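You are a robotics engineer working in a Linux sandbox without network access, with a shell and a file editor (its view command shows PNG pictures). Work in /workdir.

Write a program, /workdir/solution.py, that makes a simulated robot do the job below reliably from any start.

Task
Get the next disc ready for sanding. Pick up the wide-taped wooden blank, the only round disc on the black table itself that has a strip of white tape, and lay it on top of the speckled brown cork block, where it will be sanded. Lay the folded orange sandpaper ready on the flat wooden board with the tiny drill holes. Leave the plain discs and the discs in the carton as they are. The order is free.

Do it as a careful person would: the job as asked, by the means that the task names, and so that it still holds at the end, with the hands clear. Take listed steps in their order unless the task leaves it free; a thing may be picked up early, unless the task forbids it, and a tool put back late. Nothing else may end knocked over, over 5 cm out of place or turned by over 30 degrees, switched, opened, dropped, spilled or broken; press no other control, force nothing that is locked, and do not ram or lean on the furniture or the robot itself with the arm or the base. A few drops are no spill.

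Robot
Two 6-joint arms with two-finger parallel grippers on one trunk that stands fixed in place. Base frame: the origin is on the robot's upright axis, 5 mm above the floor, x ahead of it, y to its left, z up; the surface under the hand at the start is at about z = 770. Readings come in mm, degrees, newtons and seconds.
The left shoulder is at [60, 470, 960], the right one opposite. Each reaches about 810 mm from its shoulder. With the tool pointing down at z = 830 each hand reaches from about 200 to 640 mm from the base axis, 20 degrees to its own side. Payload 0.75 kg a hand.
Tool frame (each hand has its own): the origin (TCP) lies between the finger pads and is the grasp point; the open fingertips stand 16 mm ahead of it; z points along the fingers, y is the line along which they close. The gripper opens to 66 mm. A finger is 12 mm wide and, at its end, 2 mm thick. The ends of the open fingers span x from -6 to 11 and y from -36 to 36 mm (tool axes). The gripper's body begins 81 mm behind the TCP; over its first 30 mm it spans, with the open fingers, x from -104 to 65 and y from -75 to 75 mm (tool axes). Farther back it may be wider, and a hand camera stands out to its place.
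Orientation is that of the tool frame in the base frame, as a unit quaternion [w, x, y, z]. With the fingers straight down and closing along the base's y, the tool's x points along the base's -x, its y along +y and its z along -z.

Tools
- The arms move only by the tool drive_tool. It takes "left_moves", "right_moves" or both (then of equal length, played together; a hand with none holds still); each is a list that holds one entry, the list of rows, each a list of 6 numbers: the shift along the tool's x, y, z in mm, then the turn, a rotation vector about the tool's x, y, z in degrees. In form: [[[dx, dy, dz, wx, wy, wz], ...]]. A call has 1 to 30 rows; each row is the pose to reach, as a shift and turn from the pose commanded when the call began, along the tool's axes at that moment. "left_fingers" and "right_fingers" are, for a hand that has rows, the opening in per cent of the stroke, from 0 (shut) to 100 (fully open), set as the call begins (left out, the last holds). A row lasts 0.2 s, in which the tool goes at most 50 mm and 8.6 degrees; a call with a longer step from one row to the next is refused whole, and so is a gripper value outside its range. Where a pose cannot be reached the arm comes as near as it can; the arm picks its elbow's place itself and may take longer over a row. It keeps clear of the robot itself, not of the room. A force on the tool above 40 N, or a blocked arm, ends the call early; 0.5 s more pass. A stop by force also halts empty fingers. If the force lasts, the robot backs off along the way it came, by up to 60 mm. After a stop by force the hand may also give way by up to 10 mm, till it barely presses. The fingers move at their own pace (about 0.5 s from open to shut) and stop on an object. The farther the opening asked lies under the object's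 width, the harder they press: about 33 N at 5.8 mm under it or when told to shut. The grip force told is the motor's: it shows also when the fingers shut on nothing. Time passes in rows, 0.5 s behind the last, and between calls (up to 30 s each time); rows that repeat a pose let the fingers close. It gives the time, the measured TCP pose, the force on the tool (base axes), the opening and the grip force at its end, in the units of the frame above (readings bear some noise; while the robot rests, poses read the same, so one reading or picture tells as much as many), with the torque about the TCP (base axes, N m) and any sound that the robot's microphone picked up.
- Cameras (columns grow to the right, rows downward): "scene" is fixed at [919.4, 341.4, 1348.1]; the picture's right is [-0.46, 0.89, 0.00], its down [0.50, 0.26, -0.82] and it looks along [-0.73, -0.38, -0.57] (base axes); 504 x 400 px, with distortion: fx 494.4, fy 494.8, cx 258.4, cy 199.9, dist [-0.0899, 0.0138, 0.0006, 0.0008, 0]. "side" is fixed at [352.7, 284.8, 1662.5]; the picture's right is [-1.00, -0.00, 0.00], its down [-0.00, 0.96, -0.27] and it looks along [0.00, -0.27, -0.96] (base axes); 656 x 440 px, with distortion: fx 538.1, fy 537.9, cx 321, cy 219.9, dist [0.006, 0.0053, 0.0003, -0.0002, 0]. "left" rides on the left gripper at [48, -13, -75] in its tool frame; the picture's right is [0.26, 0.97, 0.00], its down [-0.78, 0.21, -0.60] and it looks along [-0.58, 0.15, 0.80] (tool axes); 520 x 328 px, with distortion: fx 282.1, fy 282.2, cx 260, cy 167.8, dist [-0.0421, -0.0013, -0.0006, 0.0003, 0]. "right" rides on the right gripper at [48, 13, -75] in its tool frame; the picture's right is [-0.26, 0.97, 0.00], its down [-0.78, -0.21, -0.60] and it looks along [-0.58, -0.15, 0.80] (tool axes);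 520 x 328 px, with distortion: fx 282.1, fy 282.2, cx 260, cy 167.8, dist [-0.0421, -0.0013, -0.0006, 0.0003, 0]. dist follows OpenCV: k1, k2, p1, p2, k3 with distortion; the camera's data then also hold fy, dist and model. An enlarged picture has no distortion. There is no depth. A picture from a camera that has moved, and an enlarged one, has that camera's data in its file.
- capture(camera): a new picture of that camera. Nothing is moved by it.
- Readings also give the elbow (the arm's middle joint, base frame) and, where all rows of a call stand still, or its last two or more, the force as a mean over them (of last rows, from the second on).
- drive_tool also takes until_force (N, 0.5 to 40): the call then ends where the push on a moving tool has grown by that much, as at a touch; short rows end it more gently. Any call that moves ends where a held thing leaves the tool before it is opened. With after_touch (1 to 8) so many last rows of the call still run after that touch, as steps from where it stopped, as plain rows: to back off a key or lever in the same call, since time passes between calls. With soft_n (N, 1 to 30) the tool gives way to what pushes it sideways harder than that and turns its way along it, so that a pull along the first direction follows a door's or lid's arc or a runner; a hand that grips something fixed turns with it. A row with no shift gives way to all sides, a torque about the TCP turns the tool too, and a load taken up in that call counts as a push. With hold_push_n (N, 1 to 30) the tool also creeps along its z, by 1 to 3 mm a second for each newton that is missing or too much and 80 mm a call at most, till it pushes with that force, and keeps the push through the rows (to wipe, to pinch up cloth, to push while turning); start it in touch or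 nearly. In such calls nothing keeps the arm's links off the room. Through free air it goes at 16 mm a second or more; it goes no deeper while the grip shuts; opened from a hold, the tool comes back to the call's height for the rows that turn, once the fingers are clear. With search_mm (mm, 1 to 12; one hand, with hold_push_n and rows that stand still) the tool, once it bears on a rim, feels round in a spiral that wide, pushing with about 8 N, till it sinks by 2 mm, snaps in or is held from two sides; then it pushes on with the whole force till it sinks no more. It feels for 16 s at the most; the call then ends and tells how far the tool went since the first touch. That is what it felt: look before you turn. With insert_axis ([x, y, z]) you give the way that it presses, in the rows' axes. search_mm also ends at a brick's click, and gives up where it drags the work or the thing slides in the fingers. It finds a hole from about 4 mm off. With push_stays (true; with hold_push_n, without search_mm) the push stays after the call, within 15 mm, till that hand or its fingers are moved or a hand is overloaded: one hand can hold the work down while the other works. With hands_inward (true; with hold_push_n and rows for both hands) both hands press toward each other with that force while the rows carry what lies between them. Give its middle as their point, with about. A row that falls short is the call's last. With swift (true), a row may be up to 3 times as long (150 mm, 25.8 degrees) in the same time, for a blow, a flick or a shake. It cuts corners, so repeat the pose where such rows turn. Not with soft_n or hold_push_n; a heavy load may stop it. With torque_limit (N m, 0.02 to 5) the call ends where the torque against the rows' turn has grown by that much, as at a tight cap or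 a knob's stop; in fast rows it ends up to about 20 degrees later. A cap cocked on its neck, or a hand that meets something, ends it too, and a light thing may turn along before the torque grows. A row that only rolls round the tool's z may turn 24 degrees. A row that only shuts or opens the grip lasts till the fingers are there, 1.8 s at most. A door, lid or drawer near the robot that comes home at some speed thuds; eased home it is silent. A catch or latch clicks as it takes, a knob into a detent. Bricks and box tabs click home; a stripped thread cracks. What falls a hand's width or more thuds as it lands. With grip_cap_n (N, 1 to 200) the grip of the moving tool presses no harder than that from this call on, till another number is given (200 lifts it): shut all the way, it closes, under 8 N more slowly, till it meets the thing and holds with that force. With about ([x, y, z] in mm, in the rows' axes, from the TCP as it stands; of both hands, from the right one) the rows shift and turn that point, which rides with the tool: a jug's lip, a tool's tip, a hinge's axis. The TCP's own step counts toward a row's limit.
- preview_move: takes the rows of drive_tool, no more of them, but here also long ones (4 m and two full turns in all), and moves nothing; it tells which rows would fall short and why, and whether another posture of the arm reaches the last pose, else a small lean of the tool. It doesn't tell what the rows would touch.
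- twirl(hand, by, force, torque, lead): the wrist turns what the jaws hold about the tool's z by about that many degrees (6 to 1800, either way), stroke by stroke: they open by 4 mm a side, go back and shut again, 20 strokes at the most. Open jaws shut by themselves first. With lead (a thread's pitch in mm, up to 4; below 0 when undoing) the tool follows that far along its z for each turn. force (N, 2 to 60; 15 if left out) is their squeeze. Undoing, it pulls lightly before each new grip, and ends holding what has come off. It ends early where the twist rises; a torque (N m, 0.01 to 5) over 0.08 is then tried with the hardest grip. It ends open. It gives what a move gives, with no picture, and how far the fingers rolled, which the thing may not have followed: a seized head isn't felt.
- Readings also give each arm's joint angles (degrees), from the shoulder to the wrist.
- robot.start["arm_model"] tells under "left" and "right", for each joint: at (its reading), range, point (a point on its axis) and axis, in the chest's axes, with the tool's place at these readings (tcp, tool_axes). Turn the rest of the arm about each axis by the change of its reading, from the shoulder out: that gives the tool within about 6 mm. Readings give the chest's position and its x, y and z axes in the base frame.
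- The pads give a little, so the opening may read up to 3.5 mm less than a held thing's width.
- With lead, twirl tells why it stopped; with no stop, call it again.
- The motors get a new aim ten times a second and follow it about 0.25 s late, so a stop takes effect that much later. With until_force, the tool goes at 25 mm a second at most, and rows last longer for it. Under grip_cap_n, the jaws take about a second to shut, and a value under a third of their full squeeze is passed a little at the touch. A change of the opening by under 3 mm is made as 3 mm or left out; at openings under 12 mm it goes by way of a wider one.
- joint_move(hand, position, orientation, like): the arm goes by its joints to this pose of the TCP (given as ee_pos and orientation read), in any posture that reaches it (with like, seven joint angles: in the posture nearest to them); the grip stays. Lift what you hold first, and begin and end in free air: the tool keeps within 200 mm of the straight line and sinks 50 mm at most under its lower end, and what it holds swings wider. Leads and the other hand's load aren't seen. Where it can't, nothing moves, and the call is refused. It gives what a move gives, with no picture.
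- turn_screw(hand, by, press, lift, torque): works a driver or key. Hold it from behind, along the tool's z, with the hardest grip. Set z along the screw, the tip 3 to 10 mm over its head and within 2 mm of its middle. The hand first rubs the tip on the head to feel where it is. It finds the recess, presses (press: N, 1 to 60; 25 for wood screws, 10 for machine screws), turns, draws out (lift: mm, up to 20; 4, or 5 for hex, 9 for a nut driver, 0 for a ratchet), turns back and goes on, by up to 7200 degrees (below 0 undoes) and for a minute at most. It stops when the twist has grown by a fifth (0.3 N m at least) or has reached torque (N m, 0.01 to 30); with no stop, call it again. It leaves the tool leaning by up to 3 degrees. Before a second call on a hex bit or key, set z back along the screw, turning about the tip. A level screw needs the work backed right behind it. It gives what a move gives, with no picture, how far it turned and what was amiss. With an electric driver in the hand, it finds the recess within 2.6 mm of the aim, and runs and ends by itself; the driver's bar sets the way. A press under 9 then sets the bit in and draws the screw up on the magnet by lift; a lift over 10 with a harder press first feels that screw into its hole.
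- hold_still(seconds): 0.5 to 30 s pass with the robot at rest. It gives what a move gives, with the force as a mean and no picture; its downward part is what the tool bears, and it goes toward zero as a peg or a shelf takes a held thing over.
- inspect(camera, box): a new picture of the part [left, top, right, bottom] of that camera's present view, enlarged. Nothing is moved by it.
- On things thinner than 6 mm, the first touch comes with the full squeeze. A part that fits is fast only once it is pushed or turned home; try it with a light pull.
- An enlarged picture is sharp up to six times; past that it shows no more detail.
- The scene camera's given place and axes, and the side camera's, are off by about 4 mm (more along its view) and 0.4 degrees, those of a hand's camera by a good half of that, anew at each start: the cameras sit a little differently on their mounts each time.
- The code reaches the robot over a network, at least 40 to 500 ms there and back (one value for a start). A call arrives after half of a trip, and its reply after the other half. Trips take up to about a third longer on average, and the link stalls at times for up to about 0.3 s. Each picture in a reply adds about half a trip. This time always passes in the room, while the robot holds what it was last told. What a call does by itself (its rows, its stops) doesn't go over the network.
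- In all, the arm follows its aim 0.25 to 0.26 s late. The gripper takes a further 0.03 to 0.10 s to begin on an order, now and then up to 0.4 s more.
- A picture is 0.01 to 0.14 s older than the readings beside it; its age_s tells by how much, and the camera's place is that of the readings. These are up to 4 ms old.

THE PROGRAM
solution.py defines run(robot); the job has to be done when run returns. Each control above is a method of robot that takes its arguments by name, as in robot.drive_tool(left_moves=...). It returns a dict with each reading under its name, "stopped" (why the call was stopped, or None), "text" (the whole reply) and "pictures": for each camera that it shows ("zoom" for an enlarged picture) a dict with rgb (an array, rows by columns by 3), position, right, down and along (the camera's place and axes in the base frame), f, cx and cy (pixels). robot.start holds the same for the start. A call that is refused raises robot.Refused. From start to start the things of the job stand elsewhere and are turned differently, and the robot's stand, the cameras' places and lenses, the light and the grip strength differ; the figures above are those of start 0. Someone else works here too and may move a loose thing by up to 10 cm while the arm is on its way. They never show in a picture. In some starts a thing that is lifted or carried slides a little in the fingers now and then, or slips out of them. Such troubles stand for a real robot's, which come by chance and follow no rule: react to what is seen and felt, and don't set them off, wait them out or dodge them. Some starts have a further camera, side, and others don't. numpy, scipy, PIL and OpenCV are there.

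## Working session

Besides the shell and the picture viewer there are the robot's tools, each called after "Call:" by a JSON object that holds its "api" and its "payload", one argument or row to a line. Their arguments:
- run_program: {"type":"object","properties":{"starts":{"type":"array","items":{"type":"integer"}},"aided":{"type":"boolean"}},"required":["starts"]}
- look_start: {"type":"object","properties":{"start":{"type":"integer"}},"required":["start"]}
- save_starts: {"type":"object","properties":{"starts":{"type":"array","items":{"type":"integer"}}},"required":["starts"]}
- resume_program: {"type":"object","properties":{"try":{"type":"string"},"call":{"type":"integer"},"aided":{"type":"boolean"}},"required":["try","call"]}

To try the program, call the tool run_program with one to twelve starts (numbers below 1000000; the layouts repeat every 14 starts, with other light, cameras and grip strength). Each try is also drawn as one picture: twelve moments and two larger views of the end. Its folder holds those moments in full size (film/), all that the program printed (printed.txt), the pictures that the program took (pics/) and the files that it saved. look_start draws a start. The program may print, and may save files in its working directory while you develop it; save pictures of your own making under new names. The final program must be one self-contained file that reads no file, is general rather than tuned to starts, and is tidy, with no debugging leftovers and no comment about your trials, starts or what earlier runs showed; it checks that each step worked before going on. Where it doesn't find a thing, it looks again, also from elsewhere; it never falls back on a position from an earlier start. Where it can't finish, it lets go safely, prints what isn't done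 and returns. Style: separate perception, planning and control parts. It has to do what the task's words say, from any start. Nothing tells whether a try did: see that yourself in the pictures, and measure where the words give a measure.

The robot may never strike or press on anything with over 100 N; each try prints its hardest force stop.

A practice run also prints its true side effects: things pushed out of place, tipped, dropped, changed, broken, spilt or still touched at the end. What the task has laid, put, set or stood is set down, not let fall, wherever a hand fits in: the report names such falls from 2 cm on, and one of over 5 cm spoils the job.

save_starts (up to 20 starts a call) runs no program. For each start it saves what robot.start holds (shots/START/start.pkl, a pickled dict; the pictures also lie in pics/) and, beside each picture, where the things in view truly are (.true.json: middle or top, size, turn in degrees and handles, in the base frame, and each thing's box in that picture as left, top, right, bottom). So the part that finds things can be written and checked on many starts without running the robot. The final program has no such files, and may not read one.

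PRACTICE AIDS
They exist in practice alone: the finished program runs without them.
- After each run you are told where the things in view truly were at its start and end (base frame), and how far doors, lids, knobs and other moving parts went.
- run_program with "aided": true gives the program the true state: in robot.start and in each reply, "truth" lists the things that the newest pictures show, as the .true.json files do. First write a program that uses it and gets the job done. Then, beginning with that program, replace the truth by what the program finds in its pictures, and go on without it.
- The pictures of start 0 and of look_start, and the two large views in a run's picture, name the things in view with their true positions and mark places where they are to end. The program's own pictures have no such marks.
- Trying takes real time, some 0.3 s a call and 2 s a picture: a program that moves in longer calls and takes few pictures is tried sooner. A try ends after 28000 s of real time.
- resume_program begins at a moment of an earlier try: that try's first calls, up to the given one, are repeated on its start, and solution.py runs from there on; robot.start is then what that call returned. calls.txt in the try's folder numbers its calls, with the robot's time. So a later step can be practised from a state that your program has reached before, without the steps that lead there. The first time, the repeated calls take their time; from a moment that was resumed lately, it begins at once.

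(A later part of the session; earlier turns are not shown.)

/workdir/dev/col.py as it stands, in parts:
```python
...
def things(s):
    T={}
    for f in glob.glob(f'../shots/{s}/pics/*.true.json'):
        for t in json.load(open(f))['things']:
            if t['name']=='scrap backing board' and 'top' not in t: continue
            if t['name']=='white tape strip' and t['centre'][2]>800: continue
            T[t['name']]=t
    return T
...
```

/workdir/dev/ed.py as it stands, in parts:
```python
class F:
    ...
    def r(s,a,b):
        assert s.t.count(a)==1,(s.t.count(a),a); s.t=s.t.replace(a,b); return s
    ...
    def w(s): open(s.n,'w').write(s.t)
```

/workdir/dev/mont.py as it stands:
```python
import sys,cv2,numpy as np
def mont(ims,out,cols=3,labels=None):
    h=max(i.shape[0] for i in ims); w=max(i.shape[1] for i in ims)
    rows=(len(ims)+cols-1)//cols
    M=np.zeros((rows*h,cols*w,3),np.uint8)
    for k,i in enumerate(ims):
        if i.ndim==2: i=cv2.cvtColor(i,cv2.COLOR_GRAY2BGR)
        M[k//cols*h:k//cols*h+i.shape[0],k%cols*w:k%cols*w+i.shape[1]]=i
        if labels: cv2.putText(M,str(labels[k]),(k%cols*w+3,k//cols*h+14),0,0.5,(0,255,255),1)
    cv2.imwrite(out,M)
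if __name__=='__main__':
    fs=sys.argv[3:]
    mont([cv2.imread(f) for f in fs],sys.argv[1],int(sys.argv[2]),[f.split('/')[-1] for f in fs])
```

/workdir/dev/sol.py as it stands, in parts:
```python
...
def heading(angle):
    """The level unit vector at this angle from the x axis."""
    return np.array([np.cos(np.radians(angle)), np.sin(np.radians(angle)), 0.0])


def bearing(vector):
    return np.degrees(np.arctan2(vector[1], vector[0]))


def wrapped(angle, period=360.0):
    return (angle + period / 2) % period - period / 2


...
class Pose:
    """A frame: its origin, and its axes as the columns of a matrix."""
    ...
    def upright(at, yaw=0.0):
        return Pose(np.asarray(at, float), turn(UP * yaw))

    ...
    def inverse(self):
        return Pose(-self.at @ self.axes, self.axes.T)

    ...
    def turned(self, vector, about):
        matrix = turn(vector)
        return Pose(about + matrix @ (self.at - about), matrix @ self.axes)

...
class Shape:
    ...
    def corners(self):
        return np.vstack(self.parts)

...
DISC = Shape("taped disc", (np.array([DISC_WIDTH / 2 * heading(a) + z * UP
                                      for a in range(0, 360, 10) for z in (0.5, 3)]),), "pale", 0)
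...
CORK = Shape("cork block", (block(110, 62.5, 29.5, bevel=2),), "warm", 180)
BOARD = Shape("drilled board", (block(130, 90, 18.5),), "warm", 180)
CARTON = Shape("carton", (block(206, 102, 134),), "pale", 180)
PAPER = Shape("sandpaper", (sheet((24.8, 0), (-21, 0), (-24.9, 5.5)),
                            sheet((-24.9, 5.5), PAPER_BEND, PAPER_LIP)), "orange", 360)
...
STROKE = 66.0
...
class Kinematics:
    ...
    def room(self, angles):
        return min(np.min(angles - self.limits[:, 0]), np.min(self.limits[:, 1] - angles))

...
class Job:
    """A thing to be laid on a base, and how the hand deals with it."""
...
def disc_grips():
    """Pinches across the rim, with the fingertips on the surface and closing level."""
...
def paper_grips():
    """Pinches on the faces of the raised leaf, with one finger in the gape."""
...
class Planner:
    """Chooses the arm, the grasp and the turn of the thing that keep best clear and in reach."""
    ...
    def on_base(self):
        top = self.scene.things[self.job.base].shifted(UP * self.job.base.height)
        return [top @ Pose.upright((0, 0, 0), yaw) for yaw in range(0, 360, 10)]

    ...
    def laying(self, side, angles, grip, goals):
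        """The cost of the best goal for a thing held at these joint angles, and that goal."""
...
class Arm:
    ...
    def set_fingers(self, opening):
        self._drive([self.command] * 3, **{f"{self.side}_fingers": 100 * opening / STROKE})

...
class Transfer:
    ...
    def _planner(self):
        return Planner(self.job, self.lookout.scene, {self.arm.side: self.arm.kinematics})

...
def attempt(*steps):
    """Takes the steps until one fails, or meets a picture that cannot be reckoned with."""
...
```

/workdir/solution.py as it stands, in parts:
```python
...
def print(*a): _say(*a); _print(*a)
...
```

```bash
cd /workdir && cat src/p2_plan.py
```

```text
# ---------------------------------------------------------------------------------------------
# Planning
# ---------------------------------------------------------------------------------------------

JOINTS = [0, 1, 3, 4, 5, 6]  # the places of the six joints among the seven readings
STROKE = 66.0
FINGERTIP_Z = 16.0
FINGERTIP_X = (-3.5, 8.5)
LIFT = 15.0  # of a carried thing above whatever it passes
RAISE = np.array([0, -22.0, 0, 0, 0, 0])  # takes a hovering hand above everything on the table
PLAN_AREA = np.array([[0.0, -620.0], [860.0, 620.0]])

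# Rail, motor, the two camera housings and the wrist, as spans along the tool's axes.
HAND_BODY = (((-26, 28), (-75, 75), (-103, -78)), ((-60, 15), (-30, 30), (-137, -85)),
             ((-112, -60), (-26, 26), (-142, -98)), ((40, 68), (-28, 28), (-98, -70)),
             ((-30, 30), (-30, 30), (-230, -137)))


def finger_solids(opening):
    """The two fingers as convex pieces in the tool frame."""
    sections = ((FINGERTIP_Z, FINGERTIP_X, (0, 2)), (-38, (-22, 25), (5.5, 27)),
                (-50, (-26, 31), (7, 29)), (-62, (-18, 22), (7, 29)))
    rings = [[box(x, side * (opening / 2 + np.array(y)), [z]) for z, x, y in sections]
             for side in (-1, 1)]
    return [np.vstack(pair) for ring in rings for pair in zip(ring, ring[1:])]


def skin(solid, step):
    """Points about a step apart on the faces of a solid with eight corners."""
    points = solid.reshape(2, 2, 2, 3)
    for axis in range(3):
        first, last = np.moveaxis(points, axis, 0)
        count = 2 + int(np.linalg.norm(last - first, axis=-1).max() / step)
        points = np.linspace(first, last, count, axis=axis)
    outer = np.ones(points.shape[:3], bool)
    outer[1:-1, 1:-1, 1:-1] = False
    return points[outer]


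@lru_cache
def hand_points(opening):
    return np.vstack([skin(solid, 6) for solid in finger_solids(opening)]
                     + [skin(box(*spans), 14) for spans in HAND_BODY])


class Kinematics:
    """An arm with a waist, a shoulder, an elbow and a roll-pitch-roll wrist."""

    def __init__(self, start, side):
        model = start["arm_model"][side]
        points = np.vstack([np.array(model["point"], float)[JOINTS], model["tcp"]])
        axes = unit(np.array(model["axis"], float)[JOINTS])
        for i, angle in reversed(list(enumerate(np.array(model["at"])[JOINTS]))):
            points[i:] = ORIGIN.turned(-angle * axes[i], points[i])(points[i:])
        chest = Pose(np.array(start["chest position"]), np.array(start["chest axes"]).T)
        self.limits = np.array(model["range"], float)[JOINTS]
        self.sense = np.sign(axes[0, 2])
        self.shoulder = chest(points[1])
        self.upper_arm = points[2] - points[1]
        self.forearm = np.linalg.norm(points[4] - points[2])
        self.hand = np.linalg.norm(points[6] - points[4])

    def _roll_pitch(self, roll, pitch):
        return turn(UP * self.sense * roll) @ turn((0, pitch, 0))

    def links(self, angles):
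        """The elbow, the wrist and the tool's pose."""
        elbow = self.shoulder + self._roll_pitch(*angles[:2]) @ self.upper_arm
        forearm = self._roll_pitch(angles[0], angles[1] + angles[2])
        wrist = elbow + self.forearm * forearm[:, 2]
        axes = forearm @ self._roll_pitch(*angles[3:5]) @ self._roll_pitch(angles[5], 0)
        return elbow, wrist, Pose(wrist + self.hand * axes[:, 2], axes)

    def tool(self, angles):
        return self.links(angles)[2]

    def postures(self, pose):
        """The joint angles that reach a pose with some room to every limit."""
        reach = pose((0, 0, -self.hand)) - self.shoulder
        span, upper = np.linalg.norm(reach), np.linalg.norm(self.upper_arm)
        cosine = (span ** 2 - upper ** 2 - self.forearm ** 2) / (2 * upper * self.forearm)
        if abs(cosine) > 0.985:
            return []
        bend = np.arccos(cosine)
        slant = (np.arccos(reach[2] / span)
                 - np.arctan2(self.forearm * np.sin(bend), upper + self.forearm * cosine))
        crank = np.arctan2(self.upper_arm[0], self.upper_arm[2])
        arm = [self.sense * bearing(reach), np.degrees(slant - crank), np.degrees(bend + crank)]
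        wrist = self._roll_pitch(arm[0], arm[1] + arm[2]).T @ pose.axes
        pitch = np.degrees(np.arccos(np.clip(wrist[2, 2], -1, 1)))
        both = [np.r_[arm, self.sense * bearing(flip * wrist[:, 2]), flip * pitch,
                      self.sense * bearing(flip * wrist[2] * (-1, 1, 0))] for flip in (1, -1)]
        return [angles for angles in both if self.room(angles) > 2]

    def room(self, angles):
        return min(np.min(angles - self.limits[:, 0]), np.min(self.limits[:, 1] - angles))

    def nearest(self, pose, angles):
        return min(self.postures(pose), key=lambda a: np.abs(a - angles).max(), default=None)

    def line(self, angles, poses, step):
        """Joint angles along straight lines through the poses, or None where they break off."""
        path = [angles]
        for pose in poses:
            start = self.tool(path[-1])
            distance, angle = start.gap(pose)
            count = 1 + int(max(distance / step, angle / 5))
            for i in range(count):
                ahead = self.nearest(start.toward(pose, (i + 1) / count), path[-1])
                if ahead is None or np.abs(ahead - path[-1]).max() > 30:
                    return None
                path.append(ahead)
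        return path

    def strain(self, angles):
        """A cost for being near full stretch, the wrist's dead point or a joint's end."""
        return (shortfall(angles[2], 52, 12) + shortfall(abs(angles[4]), 28, 7)
                + shortfall(self.room(angles), 22, 6))

    def lead(self, angles, direction):
        """How far each joint's command has to lead it, against weight and friction."""
        _, wrist, tool = self.links(angles)
        outward = heading(self.sense * angles[0]) / 1000
        arm, hand = (wrist - self.shoulder) @ outward, (tool.at - wrist) @ outward
        back = np.array([-0.13, -0.5 - 4.06 * arm - 1.9 * hand, -0.8, -0.1, -0.18 - 1.5 * hand, -0.11])
        forth = np.array([0.13, -0.27, -0.18, 0.1, 0.26 - 1.5 * hand, 0.11])
        return (forth + back) / 2 + direction * (forth - back) / 2

    def solids(self, angles, opening):
        """Generous convex pieces around the whole arm, for masking it in pictures."""
        elbow, wrist, tool = self.links(angles)
        pieces = [(tool(solid), 12) for solid in finger_solids(opening)]
        pieces += [(tool(box(*spans)), 18) for spans in HAND_BODY]
        pieces += [(np.array([a + (b - a) * i / 4, a + (b - a) * (i + 1) / 4]), 45)
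                   for a, b in ((self.shoulder, elbow), (elbow, wrist)) for i in range(4)]
        return [padded(solid, margin) for solid, margin in pieces]


def shortfall(value, wanted, scale):
    return (max(wanted - value, 0) / scale) ** 2


def doubt(local):
    """How much less sure the places of points in the tool frame are than the fingertips'."""
    return 1 + np.maximum(FINGERTIP_Z - local[:, 2], 0) / 120


class Obstacles:
    """The scene as upright prisms, each with a map of the distance to its footprint."""
    STEP = 2.0

    def __init__(self, scene):
        size = ((PLAN_AREA[1] - PLAN_AREA[0]) / self.STEP).astype(int)
        prisms = [(hull_mask(size, [self._cells(solid)[:, ::-1]]), solid[:, 2].max())
                  for solid in scene.solids()]
        clutter = np.zeros(size, bool)
        clutter[tuple(self._cells(scene.clutter).astype(int).T)] = True
        unseen = ~hull_mask(size, [self._cells(box(*WORK_AREA.T) + (-15, 0))[:, ::-1]])
        heap = 20 if CARTON in scene.things else CARTON.height
        prisms += [(np.ones(size, bool), scene.table_z), (grown(clutter, 1), scene.table_z + heap),
                   (unseen, scene.table_z + 80)]
        self.tops = np.array([[top] for _, top in prisms])
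        self.maps = np.array([self.STEP * cv2.distanceTransform(np.uint8(~foot), cv2.DIST_L2, 5)
                              .clip(0, 1000) for foot, _ in prisms])

    def _cells(self, points):
        return (points[:, :2] - PLAN_AREA[0]) / self.STEP

    def _aside(self, points):
        cells = np.clip(np.round(self._cells(points)), 0, np.array(self.maps.shape[1:]) - 1)
        return self.maps[:, cells[:, 0].astype(int), cells[:, 1].astype(int)]

    def distances(self, points):
        """From each prism to each point."""
        return np.hypot(self._aside(points), np.maximum(points[:, 2] - self.tops, 0))

    def free_radius(self, spots):
        return self._aside(spots)[self.tops.ravel() > self.tops.min()].min(axis=0)

    def passing_height(self, tool, local):
        """The tool's height that takes points of it over what is low and near, or in their way."""
        points = tool(local)
        near = self._aside(points) < np.where(self.tops < self.tops.min() + 60, 30, 4)
        ground = np.where(near, self.tops, -np.inf).max(axis=0)
        return tool.at[2] + np.max(ground + LIFT * doubt(local) - points[:, 2])

    def clearance(self, kinematics, angles, opening, level):
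        """The arm's least gap; the fingertips may come down to the level on which they work."""
        elbow, wrist, tool = kinematics.links(angles)
        local = hand_points(opening)
        gaps = self.distances(tool(local)) / doubt(local)
        gaps[(self.tops < level + 4) & (local[:, 2] > -30)] = np.inf
        return min(gaps.min(), (self.distances(np.linspace(elbow, wrist, 12)).min() - 40) / 2)


@dataclass(frozen=True, eq=False)
class Job:
    """A thing to be laid on a base, and how the hand deals with it."""
    shape: Shape
    base: Shape
    grips: tuple  # pairs of a cost and the tool's pose in the thing's frame
    opening: float  # of the fingers before the grasp
    release: float  # their opening to let go
    held_width: tuple
    press: float  # how far the fingertips are aimed into the surface for the grasp
    near: tuple  # stand-offs: back along the fingers, toward the camera's side, and up
    far: tuple
    inset: float  # how far within the base's edges the thing's middle has to end


def disc_grips():
    """Pinches across the rim, with the fingertips on the surface and closing level."""
    for yaw, lean in product(range(0, 360, 15), (0, 12, -12, 22, -22, 32, -32)):
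        axes = turn(UP * yaw) @ turn((0, 180 + lean, 0))
        tips = box(FINGERTIP_X, [0], [FINGERTIP_Z]) @ axes.T
        low = tips[np.argmin(tips[:, 2])]
        bite = tips.mean(axis=0) + (low - tips.mean(axis=0)) * abs(lean) / 45
        yield (lean / 18) ** 2, Pose(-np.r_[bite[:2], low[2]], axes)


def paper_grips():
    """Pinches on the faces of the raised leaf, with one finger in the gape."""
    for azimuth, dip, flip in product(range(-190, 20, 10), (35, 40, 46), (1, -1)):
        along = np.cos(np.radians(dip)) * heading(azimuth) - np.sin(np.radians(dip)) * UP
        across = flip * unit(LEAF_NORMAL - (LEAF_NORMAL @ along) * along)
        axes = np.column_stack([np.cross(across, along), across, along])
        endwise = heading(azimuth)[0]
        bite = np.r_[-20 * endwise * abs(endwise), PAPER_LIP] - 12 * LEAF_SLOPE
        skew = np.degrees(np.arcsin(abs(LEAF_NORMAL @ along)))
        yield (skew / 13) ** 2, Pose(bite - axes @ (np.mean(FINGERTIP_X), 0, FINGERTIP_Z - 3), axes)


JOBS = (Job(PAPER, BOARD, tuple(paper_grips()), opening=30, release=24, held_width=(0.3, 6), press=0,
            near=(34, 0, 0), far=(75, 15, 25), inset=28),
        Job(DISC, CORK, tuple(disc_grips()), opening=STROKE, release=60, held_width=(42, 54), press=5,
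            near=(0, 0, 24), far=(80, 10, 0), inset=20))


def load_of(shape, grip):
    """A held thing's corners in the tool frame; the jaws turn a pinched leaf into their plane."""
    held = grip.inverse()
    if shape is PAPER:
        normal = held.axes @ LEAF_NORMAL
        skew = np.degrees(np.cross(normal, (0, np.sign(normal[1]), 0)))
        held = held.turned(skew, UP * FINGERTIP_Z)
    return held(shape.corners)


def stood_off(pose, stand_off):
    back, aside, up = stand_off
    return pose.shifted(pose.axes @ (aside, 0, -back) + UP * up)


@dataclass
class Plan:
    job: Job
    side: str
    grip: Pose  # the tool in the thing's frame
    angles: np.ndarray  # at the far stand-off from the grasp
    goal: Pose  # where the thing is to lie
    cost: float


class Planner:
    """Chooses the arm, the grasp and the turn of the thing that keep best clear and in reach."""
    LIMIT = 14.0

    def __init__(self, job, scene, arms):
        self.job, self.scene, self.arms = job, scene, arms
        self.obstacles = Obstacles(scene.without(job.shape))

    def _cost(self, side, path, level, wanted=12):
        """The cost of the worst posture on a path."""
        if path is None:
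            return np.inf
        kinematics = self.arms[side]
        strain = max(map(kinematics.strain, path))
        if strain > self.LIMIT:
            return np.inf
        gap = min(self.obstacles.clearance(kinematics, angles, self.job.opening, level)
                  for angles in path)
        return strain + shortfall(gap, wanted, wanted / 3) if gap > wanted / 8 else np.inf

    def _way_out(self, side, angles):
        """The joint path from a grasp or a release to its far stand-off."""
        tool = self.arms[side].tool(angles)
        return self.arms[side].line(angles, [stood_off(tool, self.job.near),
                                             stood_off(tool, self.job.far)], 40)

    def _grasps(self, failed):
        found, start = [], self.scene.things[self.job.shape]
        level = start(self.job.shape.corners)[:, 2].min()
        for (side, kinematics), (cost, grip) in product(self.arms.items(), self.job.grips):
            cost += sum(2 * np.exp(-(grip.gap(plan.grip)[1] / 20) ** 2)
                        for plan in failed if plan.side == side)
            for angles in kinematics.postures(start @ grip):
                path = self._way_out(side, angles)
                total = cost + self._cost(side, path, level)
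                if total < self.LIMIT:
                    way_in = path[-1] + np.outer((0, 0.2, 0.5), RAISE)
                    total += self._cost(side, way_in, level, wanted=22) / 2
                if total < self.LIMIT:
                    found.append((total, side, grip, path))
        return sorted(found, key=lambda grasp: grasp[0])

    def on_base(self):
        top = self.scene.things[self.job.base].shifted(UP * self.job.base.height)
        return [top @ Pose.upright((0, 0, 0), yaw) for yaw in range(0, 360, 10)]

    def on_table(self):
        """Free places between the arms, from where either can take the thing on."""
        spots = grid(((300, -60), (440, 61)), 30.0, self.scene.table_z).reshape(-1, 3)
        room = self.obstacles.free_radius(spots)
        best = np.argsort(np.abs(spots[:, 1]) / 4 + spots[:, 0] / 8 - np.minimum(room, 80))[:3]
        return [Pose.upright(spots[i], yaw) for i in best if room[i] > 45 for yaw in range(0, 360, 20)]

    def carry(self, tool, grip, goal):
        """The tool's poses that lift a held thing and bring it, low, over its goal."""
        local = np.vstack([load_of(self.job.shape, grip), hand_points(self.job.release)[::3]])
        count = 2 + int(np.max(np.divide(tool.gap(goal @ grip), (20, 10))))
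        poses = [tool.toward(goal @ grip, share) for share in np.linspace(0, 1, count)]
        heights = [self.obstacles.passing_height(pose, local) for pose in poses]
        heights = ndimage.minimum_filter1d(ndimage.maximum_filter1d(heights, 5), 3)
        return [pose.shifted(UP * (z - pose.at[2])) for pose, z in zip(poses, heights)]

    def laying(self, side, angles, grip, goals):
        """The cost of the best goal for a thing held at these joint angles, and that goal."""
        kinematics = self.arms[side]
        tool = kinematics.tool(angles)
        best = (self.LIMIT, None)
        for goal in sorted(goals, key=lambda goal: tool.gap(goal @ grip)[1]):
            cost = (tool.gap(goal @ grip)[1] / 70) ** 2
            if cost + min(map(kinematics.strain, kinematics.postures(goal @ grip)),
                          default=np.inf) >= best[0]:
                continue
            poses = self.carry(tool, grip, goal) + [goal @ grip]
            path = kinematics.line(angles, poses, 30)
            if path is None:
                continue
            cost += (np.ptp([pose.at[2] for pose in poses]) / 60) ** 2
            cost += self._cost(side, self._way_out(side, path[-1]), goal.at[2])
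            if cost < best[0]:
                cost += self._cost(side, path[2:], goal.at[2]) / 2
            if cost < best[0]:
                best = (cost, goal)
        return best

    def plan(self, failed):
        """The best plan to the base, else to a place where the other arm can take over."""
        grasps = self._grasps(failed)
        best = None
        for goals, surcharge in ((self.on_base(), 0), (self.on_table(), 8)):
            for cost, side, grip, path in grasps:
                if best and cost + surcharge >= best.cost - 0.2:
                    break
                more, goal = self.laying(side, path[0], grip, goals)
                if goal and (not best or cost + more + surcharge < best.cost):
                    best = Plan(self.job, side, grip, path[-1], goal, cost + more + surcharge)
        return best


def is_done(job, scene):
    pose = scene.things.get(job.shape)
    return (pose is not None and scene.base_of(pose) is job.base
            and scene.inset(job.base, pose) > job.inset)
```

```bash
cd /workdir && cat src/p3_ctrl.py
```

```text
# ---------------------------------------------------------------------------------------------
# Control
# ---------------------------------------------------------------------------------------------

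SIDES = {"left": 1, "right": -1}
THINGS = (BOARD, CORK, CARTON, BOARD, CORK, PAPER, DISC)  # blocks again, as the carton may hide them
ATTEMPTS = 14

# Stations of the left hand, as x, y, z and the fingers' lean; they are mirrored for the right.
PARKINGS = ((240, 470, 1070, 0), (420, 490, 1090, 0))
LOOKOUTS = tuple((240, y, 1060, 15) for y in (120, 200, 40, 280))


class Setback(Exception):
    """A step did not work; the job is taken up again from a new look at the table."""


class Refusal(Setback):
    """The robot refused a move and has not moved."""


class Arm:
    """Moves one arm, making up for the lag of its joints and for the error of its readings."""

    def __init__(self, robot, side):
        self.robot, self.side, self.reading = robot, side, robot.start
        self.kinematics = Kinematics(robot.start, side)
        self.command = self.read_tool
        self.error = ORIGIN  # the shift and the turn from the tool's reading to its place in the scene
        self.trim = np.zeros((3, 6))  # further lead for joints that go back, rest or go forth
        self.load = None  # corners of the held thing in the tool frame
        self.parked = False

    @property
    def read_tool(self):
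        w, *xyz = self.reading[f"{self.side}_orientation"]
        return Pose(np.array(self.reading[f"{self.side}_ee_pos"], float),
                    Rotation.from_quat([*xyz, w]).as_matrix())

    @property
    def tool(self):
        read = self.read_tool
        return Pose(read.at + self.error.at, self.error.axes @ read.axes)

    @tool.setter
    def tool(self, seen):
        read = self.read_tool
        self.error = Pose(seen.at - read.at, seen.axes @ read.axes.T)

    @property
    def angles(self):
        rounded = np.array(self.reading[f"{self.side}_joint angles"], float)[JOINTS]
        exact = self.kinematics.nearest(self.read_tool, rounded)
        return exact if exact is not None and np.abs(exact - rounded).max() < 1 else rounded

    @property
    def width(self):
        return float(self.reading[f"{self.side}_grip_width"])

    def _call(self, control, **arguments):
        self.parked = False
        try:
            self.reading = control(**arguments)
        except self.robot.Refused as refusal:
            raise Refusal(f"a move was refused: {refusal}") from refusal
        if self.reading["stopped"] or "out of reach" in self.reading["text"]:
            self.command = self.read_tool
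            raise Setback(f"a move ended early: {self.reading['stopped'] or 'out of reach'}")

    def _drive(self, poses, **fingers):
        rows = [self.command]
        for pose in poses:
            last = rows[-1]
            count = 1 + int(np.max(np.divide(last.gap(pose), (45, 8))))
            rows += [last.toward(pose, (i + 1) / count) for i in range(count)]
        for first in range(1, len(rows), 30):
            batch = rows[first:first + 30]
            steps = [self.command.inverse() @ pose for pose in batch]
            moves = [[np.r_[step.at, turn_vector(step.axes)].round(3).tolist() for step in steps]]
            self._call(self.robot.drive_tool, **{f"{self.side}_moves": moves}, **fingers)
            self.command = batch[-1]

    def _aim(self, angles, direction):
        """The pose to command for the joints to come to rest at these angles."""
        return self.kinematics.tool(angles + self.kinematics.lead(angles, direction)
                                    + self.trim[direction + 1, range(6)])

    def swing(self, angles, splits=2):
        """Goes through free air by the joints, in shorter stages if the whole way is refused."""
        aim = self._aim(angles, np.sign(angles - self.angles).astype(int))
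        *xyz, w = Rotation.from_matrix(aim.axes).as_quat().tolist()
        try:
            self._call(self.robot.joint_move, hand=self.side, position=aim.at.tolist(),
                       orientation=[w, *xyz], like=np.insert(angles, 2, 0).tolist())
        except Refusal:
            if not splits:
                raise
            self.swing((self.angles + angles) / 2, splits - 1)
            self.swing(angles, splits - 1)
        else:
            self.command, self.error = aim, ORIGIN

    def follow(self, path, free=True):
        """Follows a joint path; its first row only takes up the slack of the joints."""
        steps = np.diff(path, axis=0)
        ways = (np.sign(steps) * (np.abs(steps) > 0.1 / len(steps))).astype(int)
        aims = [self._aim(angles, way) for angles, way in zip(path, [ways[0], *ways])]
        self._drive(aims + aims[-1:] * 2)
        if free:
            moved = np.abs(steps[-3:].sum(axis=0)) > 0.8
            miss = np.clip(path[-1] - self.angles, -0.6, 0.6)
            self.trim[ways[-1] + 1, range(6)] += 0.4 * miss * moved

    def move(self, poses, step, free=True):
        """Goes along straight lines through poses in the scene, by about a step in each row."""
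        readings = [Pose(pose.at - self.error.at, self.error.axes.T @ pose.axes) for pose in poses]
        path = self.kinematics.line(self.angles, readings, step)
        if path is None:
            raise Setback("a pose is out of reach")
        self.follow(path, free)

    def touch_down(self, pose, press):
        """Lowers the hand past a pose until the surface there is felt to hold it up."""
        for depth in press + np.arange(0, 10, 3):
            target = pose.shifted(-UP * depth)
            self.move([target], 5, free=False)
            if self.tool.at[2] - target.at[2] > press / 2:
                return
        raise Setback("nothing is felt under the fingers")

    def set_fingers(self, opening):
        self._drive([self.command] * 3, **{f"{self.side}_fingers": 100 * opening / STROKE})

    def rise(self):
        """Takes the hand up over everything on the table."""
        if self.read_tool.at[2] < TABLE_GUESS + CARTON.height + 70:
            self.follow(self.angles + np.outer(np.linspace(0, 1, 7), RAISE), free=False)

    def posture_at(self, station):
        *at, lean = station
        pose = Pose(np.array(at, float) * (1, SIDES[self.side], 1), turn((0, 180 + lean, 0)))
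        return max(self.kinematics.postures(pose), key=lambda angles: angles[4])

    def _blocking(self, angles):
        """The tenths of the work area that the arm would hide from the scene camera."""
        view = View(self.robot.start["pictures"]["scene"], TABLE_GUESS)
        mask = view.mask(self.kinematics.solids(angles, STROKE))
        return round(10 * view.sample(mask, view.project(grid(WORK_AREA, 15, TABLE_GUESS))).mean())

    def park(self):
        if not self.parked:
            self.swing(min(map(self.posture_at, PARKINGS), key=self._blocking))
            self.parked = True

    def screens(self):
        """Solids around the arm and its load, where they are in the scene."""
        tool = self.read_tool
        solids = self.kinematics.solids(self.angles, self.width)
        if self.load is not None:
            solids.append(padded(tool(self.load), 15))
        return [solid + self.tool.at - tool.at for solid in solids]


class Lookout:
    """Takes the pictures and keeps the scene up to date."""

    def __init__(self, robot, arms):
        self.robot, self.arms, self.scene = robot, arms, Scene()
        self.scene_shift = None  # of the scene camera from its given place
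        self.disc_handled = False
        self.doubted = {}  # where things were thought to be when a picture seemed to deny it

    def _screens(self):
        return [solid for arm in self.arms.values() for solid in arm.screens()]

    def _enlarged(self, camera, area, split):
        """A picture of an area of the table, stitched from split by split enlargements."""
        whole = View(self.robot.start["pictures"][camera], self.scene.table_z)
        size = np.array(whole.size[::-1])
        places = whole.project(box(*area.T, self.scene.table_z + np.array([0, 140]))).clip(0, size)
        span = size * np.clip(np.max(np.ptp(places, axis=0) / size), 0.3, 1)
        corner = np.clip((places.min(axis=0) + places.max(axis=0) - span) / 2, 0, size - span)
        tiles = []
        for cell in product(range(split), repeat=2):
            edges = corner + span * (np.array([[-0.03], [1.03]]) + cell) / split
            reply = self.robot.inspect(camera=camera,
                                       box=edges.clip(0, size).astype(int).ravel().tolist())
            tiles.append(reply["pictures"]["zoom"])
        return View(stitched(tiles), self.scene.table_z, self._screens())

    def _scene_view(self, area=WORK_AREA, split=2):
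        view = self._enlarged("scene", area, split)
        if self.scene_shift is None:
            self.scene.table_z, self.scene_shift = find_level(view)
        view.pose = view.pose.shifted(self.scene_shift)
        if len(self.scene.seams[1]) == 0:
            self.scene.seams = find_seams(view, self.scene.table_z)
        return view

    def _hand_view(self, arm, held=None):
        picture = self.robot.capture(camera=arm.side)["pictures"][arm.side]
        screens = finger_solids(arm.width) + ([padded(arm.load, 3)] if held is DISC else [])
        view = View(picture, self.scene.table_z, [arm.read_tool(solid) for solid in screens])
        view.pose = arm.tool @ arm.read_tool.inverse() @ view.pose
        if held is PAPER:
            return view.hiding(view.blind | grown(view.maps["orange"] > 1, 5))
        return view

    def _further_views(self, held):
        if "side" in self.robot.start["pictures"]:
            yield self._enlarged("side", WORK_AREA, 2)
        for arm in self.arms.values():
            if not arm.parked:
                yield self._hand_view(arm, held)
                return
        for station, arm in product(LOOKOUTS, self.arms.values()):
            arm.swing(arm.posture_at(station))
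            view = self._hand_view(arm)
            arm.park()
            yield view

    def _take_in(self, view):
        scene = self.scene
        for shape in THINGS:
            if shape in (PAPER, DISC) and scene.buries(scene.things.get(shape, ORIGIN)):
                del scene.things[shape]
            if shape not in scene.things and (pose := find(view, scene, shape)):
                scene.things[shape] = pose
        if DISC not in scene.things and self.disc_handled:
            if pose := find_upturned_disc(view, scene):
                scene.things[DISC] = pose
        return all(shape in scene.things for shape in THINGS)

    def survey(self, held=None):
        """Finds everything anew, from further viewpoints too while something is missing."""
        scene, view = self.scene, self._scene_view()
        scene.things = {shape: pose for shape, pose in scene.things.items() if shape is held
                        or (held or shape is CARTON) and not has_left(view, scene, shape)}
        if not self._take_in(view):
            for other in self._further_views(held):
                if self._take_in(aligned(other, scene.without(held))):
                    break
        if held is None:
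            if DISC in scene.things:
                scene.plain_discs = [pose for pose in find_plain_discs(view, scene)
                                     if pose.gap(scene.things[DISC])[0] > DISC_WIDTH / 2]
            scene.clutter = find_clutter(view, scene)
        return scene

    def orient(self, arm, anchor, held=None):
        """Finds by its camera where a hand is beside a thing; false if things are not as known."""
        scene, view = self.scene.without(held), self._hand_view(arm, held)
        motion = register(view, scene, anchor)
        if motion is None:
            return False
        near = [shape for shape in scene.blocks()
                if scene.things[shape].gap(scene.things[anchor])[0] < 150]
        if self._any_left(view.moved(motion.inverse()), scene, near):
            return False
        arm.tool = motion.inverse() @ arm.tool
        return True

    def watch(self, anchor, held=None):
        """By the scene camera: whether anything near a thing has moved, and whether it has not."""
        scene = self.scene.without(held)
        view = self._scene_view(square(scene.things[anchor].at, 150), 1)
        return self._any_left(view, scene, scene.things), has_stayed(view, scene, anchor)

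    def _any_left(self, view, scene, shapes):
        """A thing is doubted once at a place; if a survey finds it there again, that holds."""
        left = {shape: scene.things[shape] for shape in shapes if has_left(view, scene, shape)
                and self.doubted.get(shape, ORIGIN).gap(scene.things[shape])[0] > 3}
        self.doubted.update(left)
        return bool(left)


class Transfer:
    """Carries out one plan."""

    def __init__(self, plan, arm, lookout):
        self.plan, self.job, self.arm, self.lookout = plan, plan.job, arm, lookout
        self.start = lookout.scene.things[plan.job.shape]

    def _planner(self):
        return Planner(self.job, self.lookout.scene, {self.arm.side: self.arm.kinematics})

    def _holds(self):
        least, most = self.job.held_width
        return self.arm.load is not None and least < self.arm.width < most

    def _check_hold(self):
        if not self._holds():
            raise Setback(f"the {self.job.shape.name} is not in the fingers")

    def _approach(self):
        arm, job, grasp = self.arm, self.job, self.start @ self.plan.grip
        arm.swing(self.plan.angles + RAISE)
        arm.follow(np.linspace(arm.angles, self.plan.angles, 9))
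        if not self.lookout.orient(arm, job.shape) or self.lookout.watch(job.shape)[0]:
            raise Setback(f"things are not as surveyed at the {job.shape.name}")
        near = stood_off(grasp, job.near)
        for _ in range(3):
            arm.move([near], 12)
            if not self.lookout.orient(arm, job.shape):
                raise Setback(f"the {job.shape.name} is not before the fingers")
            distance, angle = arm.tool.gap(near)
            if distance < 5 and angle < 2:
                break

    def _grasp(self):
        arm, job, grasp = self.arm, self.job, self.start @ self.plan.grip
        self.lookout.disc_handled |= job.shape is DISC
        if job.opening < STROKE:
            arm.set_fingers(job.opening)
        if job.press and not self.start.leans:
            arm.touch_down(grasp, job.press)
        else:
            self.plan.grip = stood_off(self.plan.grip, (-job.press, 0, 0))
            arm.move([self.start @ self.plan.grip], 6)
        arm.set_fingers(0)
        arm.load = load_of(job.shape, self.plan.grip)
        self._check_hold()

    def _carry(self, goal):
        lifted, *onward = self._planner().carry(self.arm.tool, self.plan.grip, goal)
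        self.arm.move([lifted], 8)
        self._check_hold()
        self.arm.move(onward, 21)
        self._check_hold()

    def _deliver(self):
        """Brings the thing over its goal, following the base if that is moved, and gives the goal."""
        arm, job, lookout, goal = self.arm, self.job, self.lookout, self.plan.goal
        self._carry(goal)
        if lookout.scene.base_of(goal) is None:
            return goal
        for _ in range(3):
            known = lookout.scene.things[job.base]
            moved, stayed = lookout.watch(job.base, job.shape)
            if not moved and (lookout.orient(arm, job.base, job.shape) or stayed):
                return goal
            self._carry(self.start)
            found = lookout.survey(held=job.shape).things.get(job.base)
            planner = self._planner()
            goal = found and planner.laying(arm.side, arm.angles, self.plan.grip, planner.on_base())[1]
            if goal is None:
                break
            self._carry(goal)
            if found is known:
                lookout.orient(arm, job.base, job.shape)
                return goal
        raise Setback(f"the {job.base.name} is not where the hand can find it")

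    def _lay(self, goal):
        arm, job, tool = self.arm, self.job, goal @ self.plan.grip
        arm.move([tool.shifted(UP * 10)], 6)
        if job.press:
            arm.touch_down(tool, job.press / 2)
        else:
            arm.move([tool.shifted(-UP)], 4, free=False)
        arm.set_fingers(job.release)
        arm.load = None

    def _put_down(self):
        planner = self._planner()
        goals = planner.on_table() + [self.start] * int(
            planner.obstacles.free_radius(self.start.at[None])[0] > 20)
        goal = planner.laying(self.arm.side, self.arm.angles, self.plan.grip, goals)[1] or self.start
        self._carry(goal)
        self._lay(goal)

    def _let_go(self):
        if self.arm.load is not None:
            self.arm.load = None
            self.arm.set_fingers(self.job.release)

    def _withdraw(self):
        tool = self.arm.tool
        self.arm.move([stood_off(tool, self.job.near)], 7, free=False)

    def run(self):
        """Gives whether every step worked; the hand ends open and high either way."""
        worked = attempt(self._approach, self._grasp, lambda: self._lay(self._deliver()))
        if self._holds():
            attempt(self._put_down)
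        for step in (self._let_go, self._withdraw, self.arm.rise, lambda: self.arm.set_fingers(STROKE)):
            attempt(step)
        return worked


def attempt(*steps):
    """Takes the steps until one fails, or meets a picture that cannot be reckoned with."""
    try:
        for step in steps:
            step()
    except (Setback, ValueError, LookupError, cv2.error) as setback:
        print(f"Setback: {setback}.")
        return False
    return True


def run(robot):
    arms = {side: Arm(robot, side) for side in SIDES}
    kinematics = {side: arm.kinematics for side, arm in arms.items()}
    lookout = Lookout(robot, arms)
    failed = {job: [] for job in JOBS}
    idle_looks = 0
    for attempts_left in range(ATTEMPTS, -1, -1):
        attempt(*(arm.park for arm in arms.values()))
        attempt(lookout.survey)
        scene = lookout.scene
        waiting = [job for job in JOBS if not is_done(job, scene)]
        if not waiting or not attempts_left or idle_looks > 1:
            break
        plans = (Planner(job, scene, kinematics).plan(failed[job])
                 for job in sorted(waiting, key=lambda job: len(failed[job]) // 3)
                 if job.shape in scene.things and job.base in scene.things)
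        plan = next(filter(None, plans), None)
        if plan is None:
            idle_looks += 1
        elif not Transfer(plan, arms[plan.side], lookout).run():
            failed[plan.job].append(plan)
    for job in waiting:
        print(f"Not done: the {job.shape.name} is not seen to lie well on the {job.base.name}.")
    if not waiting:
        print("Done: the taped disc lies on the cork block and the sandpaper on the drilled board.")
```

```bash
cd /workdir && cp -r src src_bak2 && cat dev/ed.py && head -20 dev/dv.py && grep -l wrapped dev/*.py && sed -n 300,310p src/p1_see.py
PYTHONPATH=dev python3 - <<'EOF'
from ed import F
F('p0_head.py').r('''def wrapped(angle, period=360.0):
    return (angle + period / 2) % period - period / 2


''','').w()
F('p1_see.py').r('''    depth = view.pose.inverse()(pose.at)[2]
    return view.pose.axes[:, :2] @ (np.array([columns.flat[best], rows.flat[best]]) * depth / view.focal)
''','''    pixels = np.array([columns.flat[best], rows.flat[best]])
    depth = view.pose.inverse()(pose.at)[2]
    return view.pose.axes[:, :2] @ (pixels * depth / view.focal)
''').r('''        for radius, reach in ((70, 24), (90, 20), (130, 16), (180, 12), (260, 8), (300, 5), (300, 3)):
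''','''        for radius, reach in zip((70, 90, 130, 180, 260, 300, 300), (24, 20, 16, 12, 8, 5, 3)):
''').r('''    """The pixels of its colour that a thing at this pose explains, less those that speak against."""
''','''    """The pixels of its colour that a thing at this pose explains, less those that deny it."""
''').r('''        core = prop.corners.max(axis=0) - (15, 15, 0)
        downhill = bearing(at - scene.things[prop](scene.things[prop].inverse()(at).clip(-core, core)))
''','''        frame, core = scene.things[prop], prop.corners.max(axis=0) - (15, 15, 0)
        downhill = bearing(at - frame(frame.inverse()(at).clip(-core, core)))
''').r('''            pose = Pose.upright(at, flat.pose.yaw + yaw).turned(tilt * heading(downhill + aside + 90), at)
''','''            lean = tilt * heading(downhill + aside + 90)
            pose = Pose.upright(at, flat.pose.yaw + yaw).turned(lean, at)
''').w()
F('p2_plan.py').r('''        back = np.array([-0.13, -0.5 - 4.06 * arm - 1.9 * hand, -0.8, -0.1, -0.18 - 1.5 * hand, -0.11])
        forth = np.array([0.13, -0.27, -0.18, 0.1, 0.26 - 1.5 * hand, 0.11])
''','''        shoulder_sag, wrist_sag = 4.06 * arm + 1.9 * hand, 1.5 * hand
        back = np.array([-0.13, -0.5 - shoulder_sag, -0.8, -0.1, -0.18 - wrist_sag, -0.11])
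        forth = np.array([0.13, -0.27, -0.18, 0.1, 0.26 - wrist_sag, 0.11])
''').r('''JOBS = (Job(PAPER, BOARD, tuple(paper_grips()), opening=30, release=24, held_width=(0.3, 6), press=0,
            near=(34, 0, 0), far=(75, 15, 25), inset=28),
        Job(DISC, CORK, tuple(disc_grips()), opening=STROKE, release=60, held_width=(42, 54), press=5,
            near=(0, 0, 24), far=(80, 10, 0), inset=20))
''','''JOBS = (Job(PAPER, BOARD, tuple(paper_grips()), opening=30, release=24, held_width=(0.3, 6),
            press=0, near=(34, 0, 0), far=(75, 15, 25), inset=28),
        Job(DISC, CORK, tuple(disc_grips()), opening=STROKE, release=60, held_width=(42, 54),
            press=5, near=(0, 0, 24), far=(80, 10, 0), inset=20))
''').r('''        return [Pose.upright(spots[i], yaw) for i in best if room[i] > 45 for yaw in range(0, 360, 20)]
''','''        return [Pose.upright(spots[i], yaw) for i in best if room[i] > 45
                for yaw in range(0, 360, 20)]
''').r('''def is_done(job, scene):
''','''def next_plan(jobs, scene, kinematics, failed):
    """A plan for the first job that has one; a job that keeps failing lets the other go first."""
    plans = (Planner(job, scene, kinematics).plan(failed[job])
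             for job in sorted(jobs, key=lambda job: len(failed[job]) // 3)
             if job.shape in scene.things and job.base in scene.things)
    return next(filter(None, plans), None)


def is_done(job, scene):
''').w()
F('p3_ctrl.py').r('''SIDES = {"left": 1, "right": -1}
THINGS = (BOARD, CORK, CARTON, BOARD, CORK, PAPER, DISC)  # blocks again, as the carton may hide them
ATTEMPTS = 14
''','''SIDES = {"left": 1, "right": -1}
ATTEMPTS = 14

# The order of the search; the blocks come again after the carton, which may partly hide them.
THINGS = (BOARD, CORK, CARTON, BOARD, CORK, PAPER, DISC)
''').r('''  # the shift and the turn from the tool's reading to its place in the scene
''','''  # shift and turn from the tool's reading to its place in the scene
''').r('''        """Brings the thing over its goal, following the base if that is moved, and gives the goal."""
''','''        """Brings the thing over its goal, following a base that is moved, and gives the goal."""
''').r('''            planner = self._planner()
            goal = found and planner.laying(arm.side, arm.angles, self.plan.grip, planner.on_base())[1]
''','''            goal = found and self._best_goal(self._planner().on_base())
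''').r('''        goal = planner.laying(self.arm.side, self.arm.angles, self.plan.grip, goals)[1] or self.start
''','''        goal = self._best_goal(goals) or self.start
''').r('''    def _holds(self):
''','''    def _best_goal(self, goals):
        return self._planner().laying(self.arm.side, self.arm.angles, self.plan.grip, goals)[1]

    def _holds(self):
''').r('''        for step in (self._let_go, self._withdraw, self.arm.rise, lambda: self.arm.set_fingers(STROKE)):
            attempt(step)
''','''        for step in (self._let_go, self._withdraw, self.arm.rise, self.arm.set_fingers):
            attempt(step)
''').r('''    def set_fingers(self, opening):
''','''    def set_fingers(self, opening=STROKE):
''').r('''        plans = (Planner(job, scene, kinematics).plan(failed[job])
                 for job in sorted(waiting, key=lambda job: len(failed[job]) // 3)
                 if job.shape in scene.things and job.base in scene.things)
        plan = next(filter(None, plans), None)
''','''        plan = next_plan(waiting, scene, kinematics, failed)
''').w()
EOF
dev/mk.sh; python3 dev/lint.py dev/sol.py x; awk 'length>100{print FILENAME": "FNR": "$0}' src/*.py; cp dev/sol.py solution.py; python3 -c "import solution"; wc -l solution.py
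```

```text
class F:
    def __init__(s,n): s.n='/workdir/src/'+n if '/' not in n else n; s.t=open(s.n).read()
    def r(s,a,b):
        assert s.t.count(a)==1,(s.t.count(a),a); s.t=s.t.replace(a,b); return s
    def between(s,a,b,new):
        assert s.t.count(a)==1,(s.t.count(a),a)
        i=s.t.index(a); j=s.t.index(b,i+len(a)) if b else len(s.t); s.t=s.t[:i]+new+s.t[j:]; return s
    def w(s): open(s.n,'w').write(s.t)
import pickle,json,glob,os,time,sys
from sol import *
from mont import mont
np.set_printoptions(precision=1,suppress=True,linewidth=200)
def tthings(s):
    T={}
    for f in glob.glob(f'/workdir/shots/{s}/pics/*.true.json'):
        for t in json.load(open(f))['things']:
            if t['name']=='scrap backing board' and 'top' not in t: continue
            T[t['name']]=t
    return tposes(T)
def tposes(T):
    o={}
    D=T['wide-taped wooden blank']; z=D['foot_top_z'][0]
    o[DISC]=Pose.upright([*D['centre'][:2],z])
    k=T['sanding block']; o[CORK]=Pose.upright([*k['centre'][:2],z],k['yaw'])
    b=T['scrap backing board']; o[BOARD]=Pose.upright([*b['top'][:2],z],b['yaw'])
    p=T['folded sandpaper']; C=np.array(p['corners']); lo=C[np.argsort(C[:,2])]; v=lo[:2].mean(0)-lo[2:].mean(0)
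    o[PAPER]=Pose.upright([*C.mean(0)[:2],z],bearing(v)-90)
    return o
dev/k1.py
dev/k12.py
dev/k8.py
dev/sol.py
dev/t11.py
dev/t13.py
dev/t3.py
dev/t5.py
                    key=lambda a: np.sum(np.diff(tally(a, dark, depth)) ** 2))
    share = tally(angle, dark, depth) / (tally(angle, seen, seen) + 60)
    peaks = find_peaks(share, prominence=0.3 * share.max(), distance=25)[0]
    near = peaks[:, None] + np.arange(-3, 4)
    return heading(angle), np.sum(near * share[near], axis=1) / share[near].sum(axis=1) - 1000


def seam_marks(view, scene, middle, radius, motion, reach):
    """Marks on the seams within a radius, which the motion takes to about where they show."""
    normal, offsets = scene.seams
    middle = np.r_[middle[:2], scene.table_z]
unused ['run']
unused methods []
long []
1568 solution.py
```

```bash
cd /workdir && cat >> dev/dv.py <<'EOF'
def wrapped(angle, period=360.0):
    return (angle + period / 2) % period - period / 2
EOF
python3 -c "
import random
random.seed(7)
for r in range(4):
    print([14*random.randrange(100,70000)+k for k in range(14)])
"; md5sum solution.py dev/sol.py
```

```text
[595630, 278209, 725902, 89995, 134320, 174123, 672440, 107835, 932548, 395369, 70206, 159121, 797144, 768753]
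[129584, 443017, 167848, 780391, 109862, 228569, 411046, 114919, 729310, 92395, 407088, 86881, 245782, 532839]
[770518, 266099, 217548, 567465, 333036, 190503, 346142, 684747, 180188, 116615, 110778, 379341, 912336, 977115]
[786030, 577851, 855780, 832989, 664906, 551479, 457260, 331275, 449324, 151601, 552366, 965143, 909942, 631693]
ce1323a878fa766e2fc55bb370fb6fbf  solution.py
ce1323a878fa766e2fc55bb370fb6fbf  dev/sol.py
```

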